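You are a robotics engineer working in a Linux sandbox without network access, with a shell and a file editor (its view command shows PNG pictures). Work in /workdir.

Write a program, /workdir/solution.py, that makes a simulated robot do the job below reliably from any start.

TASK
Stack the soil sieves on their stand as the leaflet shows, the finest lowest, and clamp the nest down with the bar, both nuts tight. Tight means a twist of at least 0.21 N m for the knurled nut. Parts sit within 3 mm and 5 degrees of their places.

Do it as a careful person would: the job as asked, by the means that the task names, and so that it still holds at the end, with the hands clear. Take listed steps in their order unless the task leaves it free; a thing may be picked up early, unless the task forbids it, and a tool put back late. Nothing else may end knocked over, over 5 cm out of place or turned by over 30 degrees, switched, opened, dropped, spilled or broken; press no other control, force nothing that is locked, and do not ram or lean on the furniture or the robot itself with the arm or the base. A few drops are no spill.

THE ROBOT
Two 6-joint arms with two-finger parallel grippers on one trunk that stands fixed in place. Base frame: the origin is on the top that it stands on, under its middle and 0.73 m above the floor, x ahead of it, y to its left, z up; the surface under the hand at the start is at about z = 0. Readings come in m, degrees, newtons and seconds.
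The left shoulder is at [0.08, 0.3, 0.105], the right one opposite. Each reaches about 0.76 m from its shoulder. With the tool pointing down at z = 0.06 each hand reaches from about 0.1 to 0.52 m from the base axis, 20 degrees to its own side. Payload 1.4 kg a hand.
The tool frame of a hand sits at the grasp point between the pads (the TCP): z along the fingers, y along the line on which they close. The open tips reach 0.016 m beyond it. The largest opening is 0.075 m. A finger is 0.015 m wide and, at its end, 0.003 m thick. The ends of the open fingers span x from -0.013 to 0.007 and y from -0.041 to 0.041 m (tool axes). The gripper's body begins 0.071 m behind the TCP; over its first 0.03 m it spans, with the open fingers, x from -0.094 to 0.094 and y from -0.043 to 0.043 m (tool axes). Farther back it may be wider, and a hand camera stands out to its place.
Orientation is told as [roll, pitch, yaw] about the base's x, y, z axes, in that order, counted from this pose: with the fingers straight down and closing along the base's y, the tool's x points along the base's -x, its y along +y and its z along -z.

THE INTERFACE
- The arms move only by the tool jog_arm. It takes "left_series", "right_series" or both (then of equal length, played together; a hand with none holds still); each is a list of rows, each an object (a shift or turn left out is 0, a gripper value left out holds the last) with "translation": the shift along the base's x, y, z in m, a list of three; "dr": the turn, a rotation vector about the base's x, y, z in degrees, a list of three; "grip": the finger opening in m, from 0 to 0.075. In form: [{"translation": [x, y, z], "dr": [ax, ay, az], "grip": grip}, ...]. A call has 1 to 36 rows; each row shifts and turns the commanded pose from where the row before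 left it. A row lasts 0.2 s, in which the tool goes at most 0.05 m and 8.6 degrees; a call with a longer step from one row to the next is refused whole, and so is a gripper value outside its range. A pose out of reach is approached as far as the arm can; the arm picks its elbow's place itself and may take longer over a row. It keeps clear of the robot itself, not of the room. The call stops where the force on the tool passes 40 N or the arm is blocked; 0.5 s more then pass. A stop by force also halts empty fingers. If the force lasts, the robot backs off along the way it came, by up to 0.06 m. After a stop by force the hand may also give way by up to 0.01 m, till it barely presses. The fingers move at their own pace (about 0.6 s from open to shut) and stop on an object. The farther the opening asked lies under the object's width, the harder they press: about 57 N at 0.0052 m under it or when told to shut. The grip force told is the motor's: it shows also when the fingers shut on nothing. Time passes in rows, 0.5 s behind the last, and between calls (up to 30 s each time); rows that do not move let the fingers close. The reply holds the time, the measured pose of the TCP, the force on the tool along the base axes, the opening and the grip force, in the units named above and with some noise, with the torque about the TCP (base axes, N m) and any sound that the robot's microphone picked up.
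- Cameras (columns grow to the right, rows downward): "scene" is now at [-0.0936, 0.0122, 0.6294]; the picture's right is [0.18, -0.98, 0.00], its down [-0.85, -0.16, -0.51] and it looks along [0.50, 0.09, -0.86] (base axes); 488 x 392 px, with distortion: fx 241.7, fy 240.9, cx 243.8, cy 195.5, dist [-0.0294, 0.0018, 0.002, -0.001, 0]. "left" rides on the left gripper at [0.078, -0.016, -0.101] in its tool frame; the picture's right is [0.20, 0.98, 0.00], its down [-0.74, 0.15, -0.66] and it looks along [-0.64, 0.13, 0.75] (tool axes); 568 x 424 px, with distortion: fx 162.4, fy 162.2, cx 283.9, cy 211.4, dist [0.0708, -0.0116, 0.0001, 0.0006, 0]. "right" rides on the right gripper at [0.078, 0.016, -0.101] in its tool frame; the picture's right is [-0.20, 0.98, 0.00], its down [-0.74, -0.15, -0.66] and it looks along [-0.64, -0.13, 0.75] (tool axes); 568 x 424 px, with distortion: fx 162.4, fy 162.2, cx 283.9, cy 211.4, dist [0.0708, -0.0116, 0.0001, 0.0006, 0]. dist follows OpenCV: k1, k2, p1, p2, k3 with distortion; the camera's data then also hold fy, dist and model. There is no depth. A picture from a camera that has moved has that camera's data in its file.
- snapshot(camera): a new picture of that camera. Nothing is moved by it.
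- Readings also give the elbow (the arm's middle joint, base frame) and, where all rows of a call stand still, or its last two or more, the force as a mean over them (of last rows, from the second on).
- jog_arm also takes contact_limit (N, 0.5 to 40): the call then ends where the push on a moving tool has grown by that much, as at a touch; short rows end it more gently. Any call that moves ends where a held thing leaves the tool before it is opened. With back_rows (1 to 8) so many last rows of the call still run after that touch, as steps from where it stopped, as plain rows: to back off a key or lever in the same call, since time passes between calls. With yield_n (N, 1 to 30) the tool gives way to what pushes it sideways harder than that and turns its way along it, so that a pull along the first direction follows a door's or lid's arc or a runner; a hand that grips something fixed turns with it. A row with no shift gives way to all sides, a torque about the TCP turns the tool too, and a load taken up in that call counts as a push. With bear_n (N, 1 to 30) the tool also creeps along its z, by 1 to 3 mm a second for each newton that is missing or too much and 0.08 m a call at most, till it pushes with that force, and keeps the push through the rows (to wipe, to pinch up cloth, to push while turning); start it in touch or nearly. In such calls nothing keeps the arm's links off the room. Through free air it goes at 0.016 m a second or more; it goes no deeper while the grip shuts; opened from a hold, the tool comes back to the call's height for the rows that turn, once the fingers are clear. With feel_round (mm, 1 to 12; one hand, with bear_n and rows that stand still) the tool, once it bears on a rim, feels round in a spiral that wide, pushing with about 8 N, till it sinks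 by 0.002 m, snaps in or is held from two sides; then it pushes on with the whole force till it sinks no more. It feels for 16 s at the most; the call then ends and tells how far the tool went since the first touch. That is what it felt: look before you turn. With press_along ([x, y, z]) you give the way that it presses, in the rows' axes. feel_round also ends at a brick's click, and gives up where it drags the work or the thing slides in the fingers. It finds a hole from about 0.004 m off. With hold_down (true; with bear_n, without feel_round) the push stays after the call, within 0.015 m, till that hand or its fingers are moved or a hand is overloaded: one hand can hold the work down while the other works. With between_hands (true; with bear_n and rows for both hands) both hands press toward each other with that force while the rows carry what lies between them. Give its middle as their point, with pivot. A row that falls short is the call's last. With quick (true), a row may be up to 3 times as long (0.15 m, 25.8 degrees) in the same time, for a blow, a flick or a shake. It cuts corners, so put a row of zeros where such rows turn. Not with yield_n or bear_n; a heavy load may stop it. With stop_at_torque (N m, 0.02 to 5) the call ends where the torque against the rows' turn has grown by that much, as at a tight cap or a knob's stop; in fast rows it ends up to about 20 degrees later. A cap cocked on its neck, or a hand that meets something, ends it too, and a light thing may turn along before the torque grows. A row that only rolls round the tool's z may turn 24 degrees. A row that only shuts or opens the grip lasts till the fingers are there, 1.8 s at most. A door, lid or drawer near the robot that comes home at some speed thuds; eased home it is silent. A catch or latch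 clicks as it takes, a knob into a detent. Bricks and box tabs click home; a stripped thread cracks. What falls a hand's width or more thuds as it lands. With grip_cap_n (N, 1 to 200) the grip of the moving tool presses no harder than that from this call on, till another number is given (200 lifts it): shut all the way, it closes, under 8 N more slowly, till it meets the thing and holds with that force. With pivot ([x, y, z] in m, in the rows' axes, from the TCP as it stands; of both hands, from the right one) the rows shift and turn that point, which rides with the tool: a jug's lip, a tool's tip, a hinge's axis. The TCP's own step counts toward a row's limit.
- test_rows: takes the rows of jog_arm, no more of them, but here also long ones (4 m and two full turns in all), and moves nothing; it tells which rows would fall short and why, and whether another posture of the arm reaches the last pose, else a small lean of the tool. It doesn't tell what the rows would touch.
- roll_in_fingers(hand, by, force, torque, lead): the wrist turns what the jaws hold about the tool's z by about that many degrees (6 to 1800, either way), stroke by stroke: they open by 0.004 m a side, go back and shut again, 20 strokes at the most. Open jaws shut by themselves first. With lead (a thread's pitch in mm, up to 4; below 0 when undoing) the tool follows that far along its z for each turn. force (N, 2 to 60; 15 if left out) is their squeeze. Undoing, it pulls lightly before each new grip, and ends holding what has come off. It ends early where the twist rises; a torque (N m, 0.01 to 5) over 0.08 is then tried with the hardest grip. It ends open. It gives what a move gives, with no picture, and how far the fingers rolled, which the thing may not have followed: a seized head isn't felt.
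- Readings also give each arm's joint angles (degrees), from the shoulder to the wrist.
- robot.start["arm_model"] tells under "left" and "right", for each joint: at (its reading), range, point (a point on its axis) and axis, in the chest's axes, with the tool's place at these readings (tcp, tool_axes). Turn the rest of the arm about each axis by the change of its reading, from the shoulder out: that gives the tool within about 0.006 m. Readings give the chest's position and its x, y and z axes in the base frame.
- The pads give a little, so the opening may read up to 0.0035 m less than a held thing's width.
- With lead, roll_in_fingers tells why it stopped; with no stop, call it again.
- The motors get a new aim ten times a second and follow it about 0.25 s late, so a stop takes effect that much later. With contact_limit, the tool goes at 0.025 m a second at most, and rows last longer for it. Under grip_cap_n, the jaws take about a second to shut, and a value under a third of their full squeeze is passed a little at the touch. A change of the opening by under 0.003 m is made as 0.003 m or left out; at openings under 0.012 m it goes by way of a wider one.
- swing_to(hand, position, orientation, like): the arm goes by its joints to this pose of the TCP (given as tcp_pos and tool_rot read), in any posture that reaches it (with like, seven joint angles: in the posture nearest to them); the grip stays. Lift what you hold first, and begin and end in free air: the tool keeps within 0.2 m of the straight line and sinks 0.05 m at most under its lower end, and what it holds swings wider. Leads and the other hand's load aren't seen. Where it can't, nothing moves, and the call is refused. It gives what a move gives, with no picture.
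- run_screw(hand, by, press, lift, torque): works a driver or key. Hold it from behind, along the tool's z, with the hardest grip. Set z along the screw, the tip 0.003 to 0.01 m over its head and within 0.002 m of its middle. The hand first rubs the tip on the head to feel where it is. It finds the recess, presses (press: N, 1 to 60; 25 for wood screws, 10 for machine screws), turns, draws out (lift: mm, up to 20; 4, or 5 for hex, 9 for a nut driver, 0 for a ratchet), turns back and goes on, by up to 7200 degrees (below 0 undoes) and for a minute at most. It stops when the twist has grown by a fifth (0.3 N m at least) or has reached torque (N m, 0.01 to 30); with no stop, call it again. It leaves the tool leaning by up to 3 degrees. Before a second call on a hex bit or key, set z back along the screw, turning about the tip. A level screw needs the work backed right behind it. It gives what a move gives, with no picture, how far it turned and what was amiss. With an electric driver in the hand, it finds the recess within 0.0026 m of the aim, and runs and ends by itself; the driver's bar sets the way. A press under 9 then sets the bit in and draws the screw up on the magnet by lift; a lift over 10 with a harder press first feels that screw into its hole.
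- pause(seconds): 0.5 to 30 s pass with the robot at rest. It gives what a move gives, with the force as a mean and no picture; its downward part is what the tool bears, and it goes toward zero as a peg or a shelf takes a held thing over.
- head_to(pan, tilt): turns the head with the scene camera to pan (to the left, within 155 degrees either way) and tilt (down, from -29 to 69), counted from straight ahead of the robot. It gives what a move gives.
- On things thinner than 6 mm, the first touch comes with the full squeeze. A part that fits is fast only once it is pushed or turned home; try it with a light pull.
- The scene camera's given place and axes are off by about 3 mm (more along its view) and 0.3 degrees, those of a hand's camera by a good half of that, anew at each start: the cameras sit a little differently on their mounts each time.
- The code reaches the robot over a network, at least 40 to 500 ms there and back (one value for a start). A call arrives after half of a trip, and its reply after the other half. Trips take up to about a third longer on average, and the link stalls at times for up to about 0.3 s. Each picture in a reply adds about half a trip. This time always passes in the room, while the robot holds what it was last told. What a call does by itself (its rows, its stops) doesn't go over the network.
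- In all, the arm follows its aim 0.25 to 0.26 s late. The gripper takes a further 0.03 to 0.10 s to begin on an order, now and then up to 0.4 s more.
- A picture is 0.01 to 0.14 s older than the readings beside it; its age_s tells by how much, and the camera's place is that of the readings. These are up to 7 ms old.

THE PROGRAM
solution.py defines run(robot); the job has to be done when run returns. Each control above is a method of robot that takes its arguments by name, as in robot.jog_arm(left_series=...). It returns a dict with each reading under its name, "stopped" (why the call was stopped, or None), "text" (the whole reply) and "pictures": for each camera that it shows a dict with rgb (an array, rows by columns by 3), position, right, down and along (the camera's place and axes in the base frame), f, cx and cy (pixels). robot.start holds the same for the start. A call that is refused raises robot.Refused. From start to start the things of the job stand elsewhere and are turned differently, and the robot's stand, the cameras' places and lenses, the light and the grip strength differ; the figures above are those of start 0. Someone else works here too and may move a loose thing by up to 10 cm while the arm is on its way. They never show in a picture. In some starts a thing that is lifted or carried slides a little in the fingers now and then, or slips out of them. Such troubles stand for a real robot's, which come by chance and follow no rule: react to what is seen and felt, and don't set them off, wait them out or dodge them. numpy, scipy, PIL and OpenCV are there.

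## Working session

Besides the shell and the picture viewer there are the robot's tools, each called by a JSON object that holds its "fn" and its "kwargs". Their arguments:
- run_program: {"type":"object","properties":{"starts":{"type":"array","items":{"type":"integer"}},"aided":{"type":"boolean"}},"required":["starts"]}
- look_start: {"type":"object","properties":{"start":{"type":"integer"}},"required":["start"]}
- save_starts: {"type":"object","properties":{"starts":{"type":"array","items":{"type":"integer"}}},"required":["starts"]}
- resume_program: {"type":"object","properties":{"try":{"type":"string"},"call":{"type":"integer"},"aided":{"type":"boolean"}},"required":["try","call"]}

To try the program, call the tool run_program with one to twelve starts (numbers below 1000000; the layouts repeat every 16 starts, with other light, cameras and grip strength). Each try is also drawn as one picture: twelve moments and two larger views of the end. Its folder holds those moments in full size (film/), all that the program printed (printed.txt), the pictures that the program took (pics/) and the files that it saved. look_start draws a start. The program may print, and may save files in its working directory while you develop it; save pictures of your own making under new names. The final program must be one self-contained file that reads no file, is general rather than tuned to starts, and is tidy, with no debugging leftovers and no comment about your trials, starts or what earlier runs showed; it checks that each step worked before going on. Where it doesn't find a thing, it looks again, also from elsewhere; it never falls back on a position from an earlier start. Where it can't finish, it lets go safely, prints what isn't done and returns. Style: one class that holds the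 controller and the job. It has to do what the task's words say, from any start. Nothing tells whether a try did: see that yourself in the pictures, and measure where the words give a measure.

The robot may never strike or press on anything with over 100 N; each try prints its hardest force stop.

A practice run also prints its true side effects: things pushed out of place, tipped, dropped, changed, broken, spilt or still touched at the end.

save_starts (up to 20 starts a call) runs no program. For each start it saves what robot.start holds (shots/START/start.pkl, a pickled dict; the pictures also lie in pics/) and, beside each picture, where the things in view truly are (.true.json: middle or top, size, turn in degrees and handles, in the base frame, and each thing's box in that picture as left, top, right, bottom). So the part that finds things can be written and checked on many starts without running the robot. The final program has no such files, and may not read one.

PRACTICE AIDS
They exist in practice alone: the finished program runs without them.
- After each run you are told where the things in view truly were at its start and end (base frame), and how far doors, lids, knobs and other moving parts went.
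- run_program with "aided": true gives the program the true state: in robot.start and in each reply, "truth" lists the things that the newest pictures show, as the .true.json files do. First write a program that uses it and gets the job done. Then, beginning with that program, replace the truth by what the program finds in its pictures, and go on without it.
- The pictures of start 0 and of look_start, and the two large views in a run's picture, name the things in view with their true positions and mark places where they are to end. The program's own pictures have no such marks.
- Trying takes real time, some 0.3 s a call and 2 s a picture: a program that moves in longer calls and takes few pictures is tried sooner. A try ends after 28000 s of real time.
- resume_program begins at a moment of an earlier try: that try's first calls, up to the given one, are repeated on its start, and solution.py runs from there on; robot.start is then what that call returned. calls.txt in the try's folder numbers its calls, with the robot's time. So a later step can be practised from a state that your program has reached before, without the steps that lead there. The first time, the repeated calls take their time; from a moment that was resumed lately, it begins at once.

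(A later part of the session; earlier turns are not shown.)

View /workdir/dev/sheet.png

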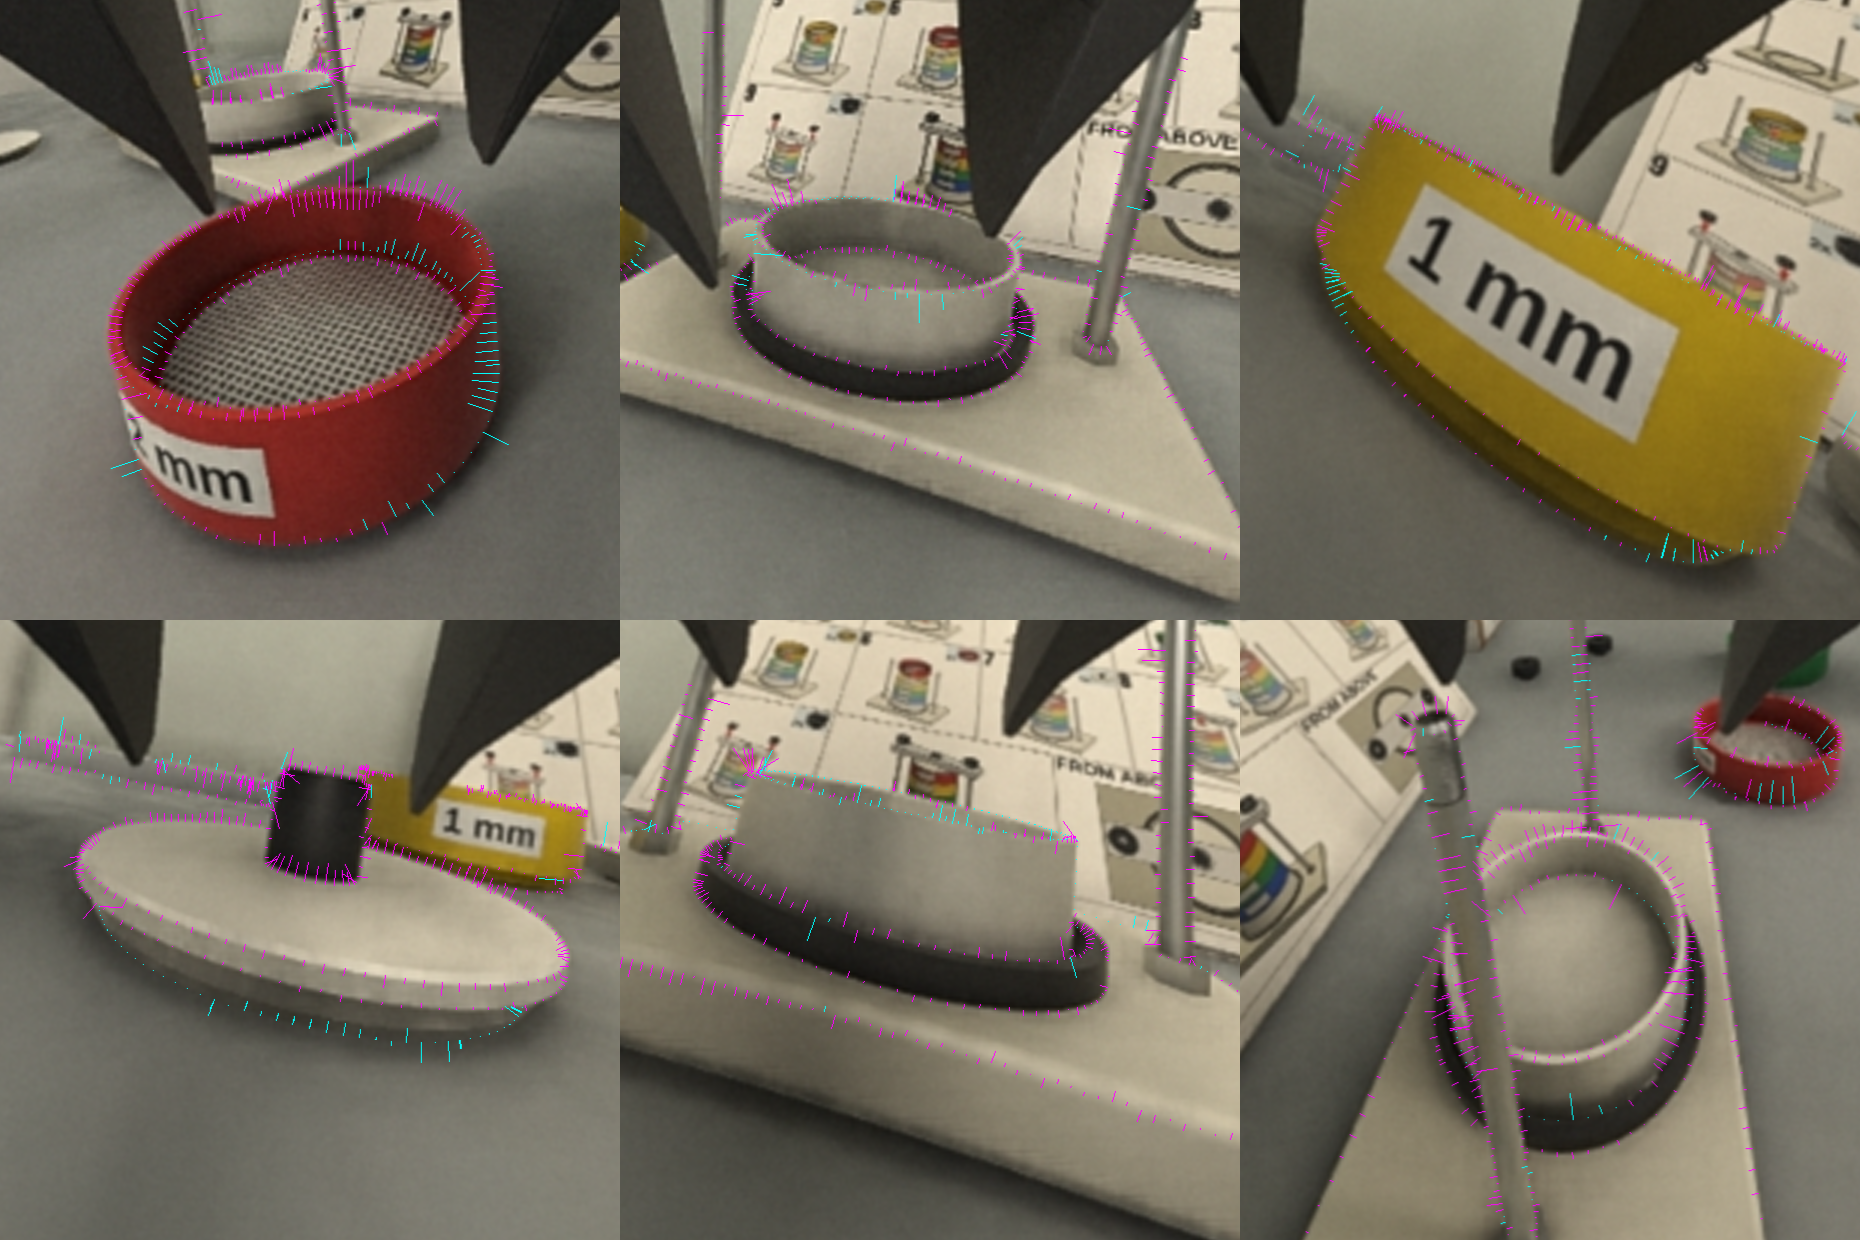

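```bash
cd /workdir; ls; ls src dev runs; wc -l src/*; cat src/a_model.py
```

```text
__pycache__
dev
pics
runs
shots
solution.py
src
start0
dev:
ba.py
base.py
cal.pkl
cal.py
cal2.py
cal3.py
det.py
fing.py
fing2.py
fric.py
hand.png
hand.py
kin0.py
lay.py
leaf.png
leaf.py
lib.py
m_parts.py
m_stand.py
mk.sh
plan.py
s1.py
scene0.png
scene1.png
scene2.png
scene3.png
sheet.png
sheet.py
show.py
t.py
tail.py
vis.py
vis0.py
zoom.py

runs:
002_start6
003_start6
004_start6
005_start6
006_start13
006_start2
006_start9
007_start6
009_start6
010_start6
011_start6
012_start6
013_start6
014_start6
015_start6
016_start6

src:
a_model.py
b_vision.py
c_control.py
d_job.py
  272 src/a_model.py
  268 src/b_vision.py
  378 src/c_control.py
  133 src/d_job.py
 1051 total
"""Stacks the soil sieves on their stand and clamps the nest with the bar and the two nuts.

Things are found by matching drawings of them with the pictures. Each sighting feeds a Kalman filter
that holds the places of the things and the errors of the arms' readings. Lengths are in metres and
angles in degrees; a pose is a 4 x 4 matrix, and most helpers also take whole stacks of poses.
"""
from itertools import product
from types import SimpleNamespace as Rec

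import cv2
import numpy as np
from numpy.linalg import inv, norm
from scipy.sparse.csgraph import dijkstra
from scipy.spatial.transform import Rotation

# ---------------------------------------------------------------------------------------- geometry

X, Y, Z = range(3)


def shift(x=0.0, y=0.0, z=0.0):
    offset = np.stack(np.broadcast_arrays(x, y, z), -1)
    pose = np.zeros(offset.shape[:-1] + (4, 4)) + np.eye(4)
    pose[..., :3, 3] = offset
    return pose


def turn(axis, degrees):
    angle, i, j = np.radians(degrees), (axis + 1) % 3, (axis + 2) % 3
    pose = np.zeros(np.shape(angle) + (4, 4)) + np.eye(4)
    pose[..., i, i] = pose[..., j, j] = np.cos(angle)
    pose[..., j, i], pose[..., i, j] = np.sin(angle), -np.sin(angle)
    return pose


def frame(position, rotation):
    pose = shift(*position)
    pose[:3, :3] = rotation.as_matrix()
    return pose


def carry(pose, points):
    return np.asarray(points) @ np.swapaxes(pose[..., :3, :3], -1, -2) + pose[..., None, :3, 3]


def gap(pose, origin):
    """The shift and the rotation vector (in radians) that lead from origin to pose."""
    return np.r_[pose[:3, 3] - origin[:3, 3], Rotation.from_matrix(pose[:3, :3] @ origin[:3, :3].T).as_rotvec()]


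def stepped(pose, step):
    """The pose after a step as gap tells it."""
    return frame(pose[:3, 3] + step[:3], Rotation.from_rotvec(step[3:]) * Rotation.from_matrix(pose[:3, :3]))


def between(start, end, count):
    return np.array([stepped(start, gap(end, start) * share) for share in np.linspace(0, 1, count + 1)])


def spread(metres, degrees):
    """The covariance of a pose that is uncertain by so much."""
    return np.diag([metres ** 2] * 3 + [np.radians(degrees) ** 2] * 3)


def heading(pose):
    return np.degrees(np.arctan2(pose[..., 1, 0], pose[..., 0, 0]))


def lean(pose):
    return np.degrees(np.arccos(np.clip(pose[..., 2, 2], -1, 1)))


# ----------------------------------------------------------------------------------------- the arms

SIDE = {'left': 1, 'right': -1}
OTHER = {'left': 'right', 'right': 'left'}
SHOULDER = {hand: shift(.06, .3 * side, .105) for hand, side in SIDE.items()}
LOWEST = np.array([-148, -88, 2, -88, -88, -118])
HIGHEST = np.array([148, 118, 175, 88, 88, 118])
DOWN = turn(Y, 180)
WRIST_TO_TCP = shift(.044, 0, .1663)


def links(shoulder, q):
    """The poses of upper arm, forearm, wrist and tool at the joint angles q."""
    upper = shoulder @ turn(Z, q[..., 0]) @ shift(x=.02) @ turn(Y, q[..., 1])
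    fore = upper @ shift(z=.264) @ turn(Y, q[..., 2] - 90)
    wrist = fore @ shift(.245, 0, .06) @ turn(Y, q[..., 3] - 90)
    return upper, fore, wrist, wrist @ shift(z=-.074) @ turn(X, q[..., 4]) @ turn(Z, q[..., 5]) @ DOWN @ WRIST_TO_TCP


def forward(shoulder, q):
    return links(shoulder, q)[-1]


def backward(shoulder, tool):
    """The joint angles for a pose of the tool; they are NaN where it is out of reach."""
    tool = inv(shoulder) @ tool
    x, y, z = np.moveaxis((tool @ inv(WRIST_TO_TCP))[..., :3, 3], -1, 0)
    yaw = np.arctan2(y, x)
    wrist = turn(Z, -np.degrees(yaw)) @ tool @ DOWN
    pitch = np.arctan2(wrist[..., 0, 2], wrist[..., 2, 2])
    out, up = np.hypot(x, y) - .02 + .074 * np.sin(pitch), z + .074 * np.cos(pitch)
    span, upper, fore = np.hypot(out, up), .264, np.hypot(.245, .06)
    with np.errstate(invalid='ignore'):
        lift = np.arctan2(out, up) - np.arccos((upper ** 2 + span ** 2 - fore ** 2) / (2 * upper * span))
        bend = np.arccos((span ** 2 - upper ** 2 - fore ** 2) / (2 * upper * fore)) + np.arctan2(.06, .245)
    swing, roll = np.arcsin(np.clip(-wrist[..., 1, 2], -1, 1)), np.arctan2(wrist[..., 1, 0], wrist[..., 1, 1])
    return np.degrees(np.stack([yaw, lift, bend, pitch - lift - bend + np.pi, swing, roll], -1))


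def leeway(q):
    """How far the joints stay from their limits and from the stretched arm."""
    return np.nan_to_num(np.minimum(np.minimum(q - LOWEST, HIGHEST - q).min(-1), q[..., 2] - 22), nan=-99)


def weight_on(q):
    """The relative torque that gravity puts on each joint."""
    upper, fore, wrist = np.moveaxis(np.radians(np.cumsum(q[..., 1:4], -1) - [0, 104, 180]), -1, 0)
    swing = np.radians(q[..., 4])
    hand = -np.sin(wrist) * (.3 + .7 * np.cos(swing))
    return np.stack([0 * hand, np.sin(upper) + .7 * np.cos(fore) + .3 * hand, np.cos(fore) + .4 * hand, hand,
                     -np.sin(swing) * np.cos(wrist), 0 * hand], -1)


def pointing(azimuth, tilt):
    """The tool leaning so that its fingers point towards azimuth; they close along a level line."""
    return turn(Z, azimuth) @ turn(Y, -np.asarray(tilt)) @ DOWN


def beads(*strings):
    """Spheres (x, y, z, radius), from strings of them given by the first, the last and their number."""
    return np.vstack([np.linspace(*string) for string in strings])


ARM_SPHERES = (beads(((0, 0, .03, .05), (0, 0, .264, .05), 5)),
               beads(((.04, 0, .06, .045), (.245, 0, .06, .045), 5)),
               beads(((.02, 0, -.04, .035), (.075, 0, -.074, .035), 2), ((-.015, 0, -.074, .03), (.04, 0, -.074, .035), 2)))
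HAND_SPHERES = beads(*[((-.002, y, z, .013), (-.085, y, z, .013), 6) for y in (-.029, 0, .029) for z in (-.061, -.077)],
                     ((-.044, 0, -.105, .032), (-.044, 0, -.17, .035), 3), ((-.01, 0, -.12, .015), (.06, 0, -.115, .015), 4))
FINGER_SPHERES = beads(((.004, .001, .009, .004), (.001, .011, -.04, .011), 6),
                       ((-.004, .001, .012, .004), (-.024, .003, -.017, .006), 4),
                       ((-.016, .007, -.03, .009), (-.05, .01, -.045, .011), 3),
                       ((-.038, .006, -.03, .007), (-.084, .011, -.055, .011), 4))
FINGER_SECTIONS = ((.012, .003, .008, -.004), (.016, .003, -.002, -.005), (-.015, .0075, .009, -.028),
                   (-.056, .026, .009, -.095), (-.07, .026, .01, -.097))


def hand_spheres(hand, opening):
    """The fingers' spheres and those of the rest of the hand, in the tool's frame."""
    finger = FINGER_SPHERES + [0, opening / 2, 0, 0]
    return np.vstack([finger, finger * [1, -1, 1, 1]]), np.vstack([HAND_SPHERES, [.088, -.018 * SIDE[hand], -.11, .023]])


def arm_spheres(shoulder, q):
    return np.concatenate([placed_spheres(*pair) for pair in zip(links(shoulder, q), ARM_SPHERES)], -2)


def placed_spheres(pose, spheres):
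    centres = carry(pose, spheres[:, :3])
    return np.concatenate([centres, np.broadcast_to(spheres[:, 3:], centres.shape[:-1] + (1,))], -1)


# --------------------------------------------------------------------------------------- the things

PLATE_TOP, ROD_OFFSET, ROD_TOP = .0175, .078, .191
RIM_RADIUS, SPIGOT, BAR_HEIGHT, NUT_HEIGHT = .05, .007, .016, .02
SIEVES = ('blue', 'green', 'yellow', 'red')

# Red, green and blue as they look where the table is 140, 140, 140; the fourth number marks bare metal.
TABLE, BLACK, STEEL, MESH = np.array([(140, 140, 140, 0), (50, 50, 50, 0), (158, 158, 153, 1), (122, 118, 113, 0)])
PLATE, WHITE, PAPER, CARD = np.array([(197, 189, 178, 0), (215, 208, 200, 0), (250, 246, 245, 0), (125, 95, 65, 0)])
PAINT = dict(zip(SIEVES, np.array([(50, 76, 145, 0), (48, 110, 66, 0), (196, 165, 45, 0), (175, 56, 50, 0)])))


def lathe(profile, colours, x=0.0):
    """The faces of a round body with a profile of (radius, height) corners."""
    return [('wall' if a[0] == b[0] else 'disc', (x, 0.0), a, b, colour) for a, b, colour in zip(profile, profile[1:], colours)]


def block(low, high, colour):
    return [('box', (0.0, 0.0), low, high, colour)]


def raised(faces, x, y, z):
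    """The same faces at another place."""
    return [(kind, xy, tuple(np.add(a, (x, y, z))), tuple(np.add(b, (x, y, z))), colour) if kind == 'box' else
            (kind, (xy[0] + x, xy[1] + y), (a[0], a[1] + z), (b[0], b[1] + z), colour)
            for kind, xy, a, b, colour in faces]


def post(radius, bottom, top, x=0.0):
    return shift(x, 0, (bottom + top) / 2), np.array([radius, (top - bottom) / 2])


def slab(low, high):
    return shift(*np.add(low, high) / 2), np.subtract(high, low) / 2


def catalogue():
    """For each kind of thing the faces that it shows, the solids that it fills and the turns to seek it in."""
    def kind(faces, solids, yaws=(0,), rest=np.eye(4), blur=.25):
        return Rec(faces=faces, solids=solids, yaws=list(yaws), rest=rest, blur=blur)

    spigot = [(.0469, 0), (.0469, SPIGOT), (RIM_RADIUS, SPIGOT)]
    stand = block((-.1, -.068, .001), (.1, .068, PLATE_TOP), PLATE)
    stand += lathe([(.0535, PLATE_TOP), (.0535, .025), (.057, .025), (.057, PLATE_TOP)], [BLACK * 1.2] * 3)
    bar = block((-.096, -.019, 0), (.096, .019, BAR_HEIGHT), STEEL)
    bar += lathe([(.0125, BAR_HEIGHT + 1e-5), (0, BAR_HEIGHT + 1e-5)], [STEEL * .5])
    for x in (-ROD_OFFSET, ROD_OFFSET):
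        stand += lathe([(.004, .022), (.004, ROD_TOP), (0, ROD_TOP)], [STEEL] * 2, x)
        bar += lathe([(.0049, BAR_HEIGHT + 1e-5), (0, BAR_HEIGHT + 1e-5)], [BLACK], x)
    sieve = spigot + [(RIM_RADIUS, .035), (.0474, .035), (.0474, .01), (.0433, .01), (0, .01)]
    return dict(
        {name: kind(lathe(sieve, [.6 * paint, .6 * paint, paint, paint, paint, .5 * paint, MESH]), [post(RIM_RADIUS, 0, .035)])
         for name, paint in PAINT.items()},
        stand=kind(stand, [slab((-.1, -.068, 0), (.1, .068, PLATE_TOP)), post(.057, 0, .025),
                           post(.004, 0, ROD_TOP, -ROD_OFFSET), post(.004, 0, ROD_TOP, ROD_OFFSET)], range(0, 180, 12)),
        pan=kind(lathe([(RIM_RADIUS, 0), (RIM_RADIUS, .03), (.0475, .03), (.0475, .0035), (0, .0035)],
                       [.95 * WHITE, WHITE, 1.05 * WHITE, .86 * WHITE]), [post(RIM_RADIUS, 0, .03)]),
        lid=kind(lathe(spigot + [(RIM_RADIUS, .011), (.0105, .011), (.0105, .033), (0, .033)],
                       [.6 * WHITE, .6 * WHITE, .9 * WHITE, WHITE, BLACK, BLACK]), [post(RIM_RADIUS, 0, .011), post(.0105, .011, .033)]),
        bar=kind(bar, [slab((-.096, -.019, 0), (.096, .019, BAR_HEIGHT))], range(0, 180, 6)),
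        nut=kind(lathe([(.01, 0), (.01, .006), (.016, .006), (.016, NUT_HEIGHT), (.004, NUT_HEIGHT), (0, NUT_HEIGHT)],
                       [.9 * BLACK] * 4 + [.2 * BLACK]), [post(.016, 0, NUT_HEIGHT)]),
        leaflet=kind(block((0, -.21, 0), (.002, .21, .305), PAPER),
                     [(turn(Y, 30) @ shift(z=.153), np.array([.003, .21, .153])), slab((.13, -.21, 0), (.19, .21, .24))], (-6, 0, 6), turn(Y, 30), 3),
        packet=kind(block((-.055, -.08, 0), (.055, .06, .05), WHITE) + block((-.055, .06, 0), (.055, .08, .05), CARD),
                    [slab((-.055, -.08, 0), (.055, .08, .05))], range(0, 360, 20), blur=3))


KINDS = catalogue()

# For each part: where the TCP grips it (off its middle, above its foot), the fingers' opening, the height of
# its seat on the stand, and how far it sinks into that seat.
HANDLING = {name: Rec(aside=.0488, height=.031, opening=.026, seat=PLATE_TOP + .023 + .028 * i, depth=SPIGOT)
            for i, name in enumerate(SIEVES)}
HANDLING.update(pan=Rec(aside=.0488, height=.027, opening=.026, seat=PLATE_TOP, depth=.0085),
                lid=Rec(aside=0, height=.0295, opening=.044, seat=PLATE_TOP + .135, depth=SPIGOT),
                bar=Rec(aside=0, height=.0185, opening=.06, seat=PLATE_TOP + .146, depth=ROD_TOP - PLATE_TOP - .146),
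                nut=Rec(aside=0, height=.0195, opening=.052, seat=ROD_TOP, depth=0))
TABLE_TOP = slab((-1, -1, -.1), (1, 1, 0))
FIXTURES = [slab((.745, -1, 0), (1, 1, 1)), post(.06, 0, .06), (turn(Y, -12) @ shift(z=.35), np.array([.045, .35]))]
FIXTURES += [(shift(*shoulder[:2, 3]) @ pose, size) for shoulder in SHOULDER.values()
             for pose, size in (slab((-.035, -.1, 0), (.035, .1, .01)), post(.05, 0, .1))]


def distance(spheres, solids):
    """The least distance between spheres and solids, which are cylinders or boxes with their half sizes."""
    least = np.full(spheres.shape[:-2], 1.0)
    for pose, size in solids:
        local = abs((spheres[..., :3] - pose[:3, 3]) @ pose[:3, :3])
        if len(size) == 2:
            local = np.stack([np.hypot(local[..., 0], local[..., 1]), local[..., 2]], -1)
        excess = local - size
        signed = norm(np.maximum(excess, 0), axis=-1) + np.minimum(excess.max(-1), 0)
        least = np.minimum(least, (signed - spheres[..., 3]).min(-1))
    return least


def cover(solids):
    """Small spheres over the top and the bottom of solids."""
    spheres = []
    for pose, size in solids:
        half = size[[0, -2]]
        points = np.array(list(product(*[np.linspace(-h, h, int(h / .009) + 2) for h in half], (-size[-1], size[-1]))))
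        if len(size) == 2:
            points[:, :2] *= (abs(points[:, :2]).max(1) / np.maximum(norm(points[:, :2], axis=1), 1e-9))[:, None]
        spheres.append(np.c_[carry(pose, points), np.zeros(len(points))])
    return np.vstack(spheres)
```

```bash
cd /workdir; cat src/b_vision.py
```

```text
# ------------------------------------------------------------------------------------------- vision

def view_of(picture):
    rgb = picture['rgb'].astype(np.float32)
    axes = Rotation.from_matrix(np.array([picture['right'], picture['down'], picture['along']]).T)
    return Rec(pose=frame(picture['position'], axes), dist=np.array(picture['dist'], float),
               lens=np.array([[picture['f'], 0, picture['cx']], [0, picture['fy'], picture['cy']], [0, 0, 1]]),
               fine=cv2.GaussianBlur(rgb, (0, 0), .6), soft=cv2.GaussianBlur(rgb, (0, 0), 1.3),
               hidden=np.zeros(rgb.shape[:2], np.uint8))


def project(view, points):
    depth = np.maximum(points[..., 2], 1e-3)
    x, y = points[..., 0] / depth, points[..., 1] / depth
    r = np.minimum(x * x + y * y, 5)
    k1, k2, p1, p2, k3 = view.dist
    return np.stack([view.lens[0, 0] * (x * k + 2 * p1 * x * y + p2 * (r + 2 * x * x)) + view.lens[0, 2],
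                     view.lens[1, 1] * (y * k + p1 * (r + 2 * y * y) + 2 * p2 * x * y) + view.lens[1, 2]], -1)


def rays(view, pixels):
    flat = cv2.undistortPointsIter(pixels.reshape(-1, 1, 2), view.lens, view.dist, None, None, (3, 20, 1e-9))[:, 0]
    return np.c_[flat, np.ones(len(flat))]


def sample(image, pixels):
    pixels = pixels.astype(np.float32)
    return cv2.remap(image, pixels[..., 0], pixels[..., 1], cv2.INTER_LINEAR, borderMode=cv2.BORDER_REPLICATE)


def in_sight(view, points):
    """Which of these points lie in the picture and not behind the robot."""
    pixels, size = project(view, points), np.array(view.hidden.shape[::-1])
    column, row = np.moveaxis(np.clip(pixels, 0, size - 1).astype(int), -1, 0)
    return (pixels > 3).all(-1) & (pixels < size - 4).all(-1) & (points[..., 2] > .01) & (view.hidden[row, column] == 0)


def hide(view, corners):
    """Marks the part of the picture that a convex piece of the robot covers."""
    outline = cv2.convexHull(np.clip(project(view, corners), -4000, 4000).round().astype(np.int32))
    cv2.fillConvexPoly(view.hidden, outline, 1)
    cv2.polylines(view.hidden, [outline], True, 1, 7)


def cast(bodies, directions):
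    """For rays from the camera: how far they go, and the colour, the face and whether it is bare metal."""
    count = len(directions)
    seen = Rec(depth=np.full(count, 9.), colour=np.zeros((count, 3)) + TABLE[:3],
               face=np.full(count, -1), metal=np.zeros(count, bool))

    def hit(depth, valid, colour, shade, face):
        valid = valid & (depth > 0) & (depth < seen.depth)
        if valid.any():
            seen.depth[valid], seen.face[valid], seen.metal[valid] = depth[valid], face, colour[3] > 0
            seen.colour[valid] = shade * colour[:3]

    number = 0
    with np.errstate(all='ignore'):
        for faces, pose in bodies:
            eye, way = inv(pose)[:3, 3], directions @ pose[:3, :3]
            level = (way[:, :2] ** 2).sum(1)
            for kind, xy, a, b, colour in faces:
                number += 3
                off = eye[:2] - xy
                if kind == 'disc':
                    depth = (a[1] - eye[2]) / way[:, 2]
                    radius = np.hypot(*(off + depth[:, None] * way[:, :2]).T)
                    hit(depth, (radius - a[0]) * (radius - b[0]) <= 0, colour, 1, number)
                elif kind == 'wall':
                    along = way[:, :2] @ off
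                    root = np.sqrt(along ** 2 - level * (off @ off - a[0] ** 2))
                    for side, depth in enumerate([(-along - root) / level, (root - along) / level]):
                        height = eye[2] + depth * way[:, 2]
                        hit(depth, (height - a[1]) * (height - b[1]) <= 0, colour, (.85, .7)[side], number + side)
                else:
                    low, high = (a - eye) / way, (b - eye) / way
                    entries = np.minimum(low, high)
                    depth = entries.max(1)
                    for axis, shade in enumerate((.78, .78, 1)):
                        hit(depth, (depth < np.maximum(low, high).min(1)) & (entries[:, axis] == depth), colour, shade, number + axis)
    return seen


def edge_points(faces, eye, pitch):
    """Points on the edges and silhouettes of faces, about pitch radians apart, and the edges' directions."""
    points, ways, circles = [], [], set()

    def count(length, place, least):
        return int(np.clip(length / (pitch * norm(place - eye)), least, 120))

    def line(a, b):
        a, b = np.array(a, float), np.array(b, float)
        n = count(norm(b - a), (a + b) / 2, 1)
        points.append(a + (np.arange(n)[:, None] + .5) / n * (b - a))
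        ways.append(np.tile((b - a) / norm(b - a), (n, 1)))

    for kind, xy, a, b, _ in faces:
        if kind == 'box':
            for corner, axis in product(product(*zip(a, b)), range(3)):
                if corner[axis] == a[axis]:
                    line(corner, np.where(np.arange(3) == axis, b, corner))
            continue
        for radius, height in (a, b):
            if radius > 0 and (xy, radius, height) not in circles:
                circles.add((xy, radius, height))
                t = np.linspace(0, 2 * np.pi, count(2 * np.pi * radius, np.array([*xy, height]), 10), endpoint=False)
                points.append(np.c_[radius * np.cos(t), radius * np.sin(t), 0 * t] + [*xy, height])
                ways.append(np.c_[-np.sin(t), np.cos(t), 0 * t])
        if kind == 'wall':
            off = eye[:2] - xy
            for t in np.arctan2(off[1], off[0]) + np.arccos(min(1, a[0] / norm(off))) * np.array([-1, 1]):
                foot = xy + a[0] * np.array([np.cos(t), np.sin(t)])
                line([*foot, a[1]], [*foot, b[1]])
    return np.vstack(points), np.vstack(ways)


def outline(view, faces, pose, others, spacing=3):
    """The edges that the picture should show of a thing, each with the change of colour across it."""
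    points, ways = edge_points(faces, inv(pose)[:3, 3], spacing / view.lens[0, 0])
    shown = in_sight(view, carry(pose, points))
    if shown.sum() < 8:
        return None
    points, ways = points[shown], ways[shown]
    places = carry(pose, points)
    pixels, ranges = project(view, places), norm(places, axis=1)
    normals = (project(view, carry(pose, points + 1e-4 * ways)) - pixels) @ [[0, 1], [-1, 0]]
    normals /= np.maximum(norm(normals, axis=1), 1e-12)[:, None]
    seen = cast([(faces, pose), *others],
                np.vstack([places / ranges[:, None], rays(view, np.vstack([pixels + .6 * normals, pixels - .6 * normals]))]))
    on, ahead, behind = np.arange(3 * len(points)).reshape(3, -1)
    change = seen.colour[ahead] - seen.colour[behind]
    chroma = change - change.mean(1, keepdims=True)
    coloured = norm(chroma, axis=1) > 45
    metal = (seen.metal[ahead] | seen.metal[behind]) & (norm(change, axis=1) < 120) & ~coloured
    keep = (seen.depth[on] > ranges - .0006) & (seen.face[ahead] != seen.face[behind]) & (metal | (norm(change, axis=1) > 20))
    if keep.sum() < 8:
        return None
    change[coloured], change[metal] = (chroma + .5 * (change - chroma))[coloured], 23
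    contrast = norm(change[keep], axis=1)
    return Rec(points=points[keep], pixels=pixels[keep], normals=normals[keep], metal=metal[keep],
               change=change[keep] / contrast[:, None], weight=np.clip(contrast / 80, .3, 1))


def nearest_edges(view, edges, reach):
    """How many pixels off each expected edge the picture has one, and how sure that is."""
    offsets = np.arange(-reach - 1, reach + 1.01, .25)
    profile = (sample(view.fine, edges.pixels[:, None] + offsets[:, None] * edges.normals[:, None]) * edges.change[:, None]).sum(2)
    slope, offsets = profile[:, 4:] - profile[:, :-4], offsets[3:-3]
    slope = np.where(edges.metal[:, None], abs(slope), slope)
    before, here, after = slope[:, :-2], slope[:, 1:-1], slope[:, 2:]
    merit = ((here >= after) & (here > before)) * np.clip(here, 0, 30) * np.exp(-.5 * (offsets / (.6 * reach)) ** 2)
    best = np.arange(len(merit)), merit.argmax(1)
    offset = offsets[best[1]] + .125 * (before - after)[best] / np.minimum((before - 2 * here + after)[best], -1e-6)
    sure = np.clip((here[best] - 3) / 12, 0, 1) * (merit[best] > 0)
    return np.where(sure > 0, offset, 0), sure


def refine(view, faces, pose, guess, covariance, others):
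    """Draws a pose onto the nearest edges of the picture."""
    prior = inv(covariance)
    for reach in (3, 2, 1.5):
        edges = outline(view, faces, pose, others)
        if edges is None:
            return None
        offset, sure = nearest_edges(view, edges, reach)
        goal = edges.pixels + offset[:, None] * edges.normals
        for _ in range(4):
            places = carry(pose, edges.points)
            pixels = project(view, places)
            miss = ((goal - pixels) * edges.normals).sum(1)
            slope = ((project(view, places + 1e-5 * np.eye(3)[:, None]) - pixels) * edges.normals).sum(2).T / 1e-5
            slope = np.c_[slope, np.cross(places - pose[:3, 3], slope)]
            weight = 2 * sure * edges.weight / (1 + (miss / (.3 * reach)) ** 2)
            information = slope.T @ (slope * weight[:, None])
            pose = stepped(pose, np.linalg.solve(information + prior, slope.T @ (weight * miss) - prior @ gap(pose, guess)))
    return Rec(pose=pose, information=information, surprise=gap(pose, guess) @ prior @ gap(pose, guess),
               score=np.average(sure * np.exp(-miss ** 2), weights=edges.weight), evidence=edges.weight.sum())


def fit(view, faces, guess, covariance, others=()):
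    """The pose before the camera in which the faces best match the picture, or None if they are out of sight."""
    edges = outline(view, faces, guess, others, 5)
    if edges is None:
        return None
    random, root = np.random.default_rng(0), np.linalg.cholesky(covariance)
    few = random.permutation(len(edges.points))[:160]
    arms, across, weight = edges.points[few] @ guess[:3, :3].T, 1.5 * edges.normals[few], edges.weight[few]

    def merit(draws):
        steps = draws @ root.T
        turned = arms @ Rotation.from_rotvec(steps[:, 3:]).as_matrix().transpose(0, 2, 1)
        pixels = project(view, turned + (guess[:3, 3] + steps[:, :3])[:, None])
        slope = ((sample(view.soft, pixels + across) - sample(view.soft, pixels - across)) * edges.change[few]).sum(2)
        slope = np.where(edges.metal[few], .6 * abs(slope), slope)
        return np.tanh(slope / (40 * weight)) @ weight / weight.sum() - .003 * (draws ** 2).sum(1)

    draws = np.vstack([np.zeros(6), 1.1 * random.normal(size=(1200, 6))])
    draws = draws[np.argsort(-merit(draws))[:20]]
    for scale in (.5, .35, .25, .18, .12, .08, .05):
        nearby = draws[:, None] + scale * random.normal(size=(len(draws), 25, 6)) * (np.arange(25) > 0)[:, None]
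        draws = nearby[np.arange(len(draws)), merit(nearby.reshape(-1, 6)).reshape(len(draws), -1).argmax(1)]
    fits = [refine(view, faces, stepped(guess, root @ draw), guess, covariance, others)
            for draw in draws[np.argsort(-merit(draws))[[0, 3]]]]
    return max(filter(None, fits), key=lambda found: found.score - .003 * found.surprise, default=None)


CELL = .003
GRID = np.stack(np.meshgrid(np.arange(-.05, .85, CELL), np.arange(-.95, .95, CELL), 0, indexing='ij'), -1)[:, :, 0]
VIVID = 2.5 * np.eye(3) - .5


def top_view(view, eye, known):
    """The picture laid onto the table top, as its difference from the bare table, with the known things left out."""
    points = carry(inv(eye), GRID)
    image, valid = sample(view.fine, project(view, points)), in_sight(view, points) & (GRID[..., 0] < .74)
    coarse = points[1::3, 1::3]
    taken = (cast(known, coarse.reshape(-1, 3)).face >= 0).reshape(coarse.shape[:2]).astype(np.uint8)
    valid &= cv2.resize(cv2.dilate(taken, np.ones((2, 2))), valid.shape[::-1]) == 0
    small, usable = image[::4, ::4], (valid & (abs(GRID[..., 1]) < .7))[::4, ::4]
    if usable.sum() < 30:
        return Rec(image=0 * image, valid=0 * valid)
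    table = overall = np.median(small[usable], 0) + 1
    for tolerance, blur in ((.15, 12), (.1, 8), (.07, 6)):
        bare = (usable * np.exp(-((small / table - 1) ** 2).mean(2) / tolerance ** 2)).astype(np.float32)[..., None]
        table = ((cv2.GaussianBlur(small * bare, (0, 0), blur) + 1e-3 * overall)
                 / (cv2.GaussianBlur(bare, (0, 0), blur)[..., None] + 1e-3))
    return Rec(image=(image / cv2.resize(table, valid.shape[::-1]) - 1) @ VIVID * valid[..., None], valid=valid)


def spot(top, eye, kind, low, high):
    """The places between the corners low and high that look most like a thing: (merit, x, y, yaw), best first."""
    half = int(max(norm(pose[:2, 3]) + norm(size[:-1]) for pose, size in kind.solids) / CELL) + 14
    tile = int(np.clip(eye[2, 3] * .2 / CELL, 10, 40)) * (1 if len(kind.yaws) == 1 else 2)
    pad = half + tile
    image = cv2.copyMakeBorder(top.image.astype(np.float32), *[pad] * 4, cv2.BORDER_CONSTANT)
    power, valid = (image ** 2).sum(2), np.pad(top.valid, pad).astype(np.float32)
    window = GRID[:2 * half + 1, :2 * half + 1] - GRID[half, half]
    first, last = ((np.clip([low, high], (0, -.75), (.72, .75)) - GRID[0, 0, :2]) / CELL).astype(int)
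    found = []
    for i, j in product(range(first[0], last[0], tile), range(first[1], last[1], tile)):
        area = np.s_[i + tile:i + 2 * pad, j + tile:j + 2 * pad]
        if power[area].sum() < 1:
            continue
        middle = GRID[0, 0] + CELL * np.array([i + tile // 2, j + tile // 2, 0])
        directions = carry(inv(eye), window + middle).reshape(-1, 3)
        for yaw in kind.yaws:
            seen = cast([(kind.faces, inv(eye) @ shift(*middle) @ turn(Z, yaw) @ kind.rest)], directions)
            body = (seen.face >= 0).reshape(window.shape[:2]).astype(np.float32)
            shadow = .3 * cv2.GaussianBlur(body, (0, 0), 3) * (1 - body)
            model = (seen.colour.reshape(window.shape) / TABLE[:3] - 1) @ VIVID - shadow[..., None]
            mask = cv2.dilate(body, cv2.getStructuringElement(cv2.MORPH_ELLIPSE, (9, 9)))
            model = cv2.GaussianBlur(model.astype(np.float32), (0, 0), .8) * mask[..., None]
            energy = (model ** 2).sum(2)
            shared, there, expected = (cv2.matchTemplate(a[area], b, cv2.TM_CCORR) for a, b in
                                       ((image, model), (power, mask), (valid, energy)))
            merit = 2 * shared / (there + .7 * expected + .3 * energy.sum() + 1e-6)
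            for _ in range(2):
                cell = np.unravel_index(merit.argmax(), merit.shape)
                found.append((merit[cell], *(GRID[0, 0, :2] + CELL * np.add((i, j), cell)), yaw))
                cv2.circle(merit, (int(cell[1]), int(cell[0])), 12, 0, -1)
    best = []
    for candidate in sorted(found, reverse=True):
        if len(best) < 4 and all(norm(np.subtract(candidate[1:3], other[1:3])) > .025 for other in best):
            best.append(candidate)
    return best
```

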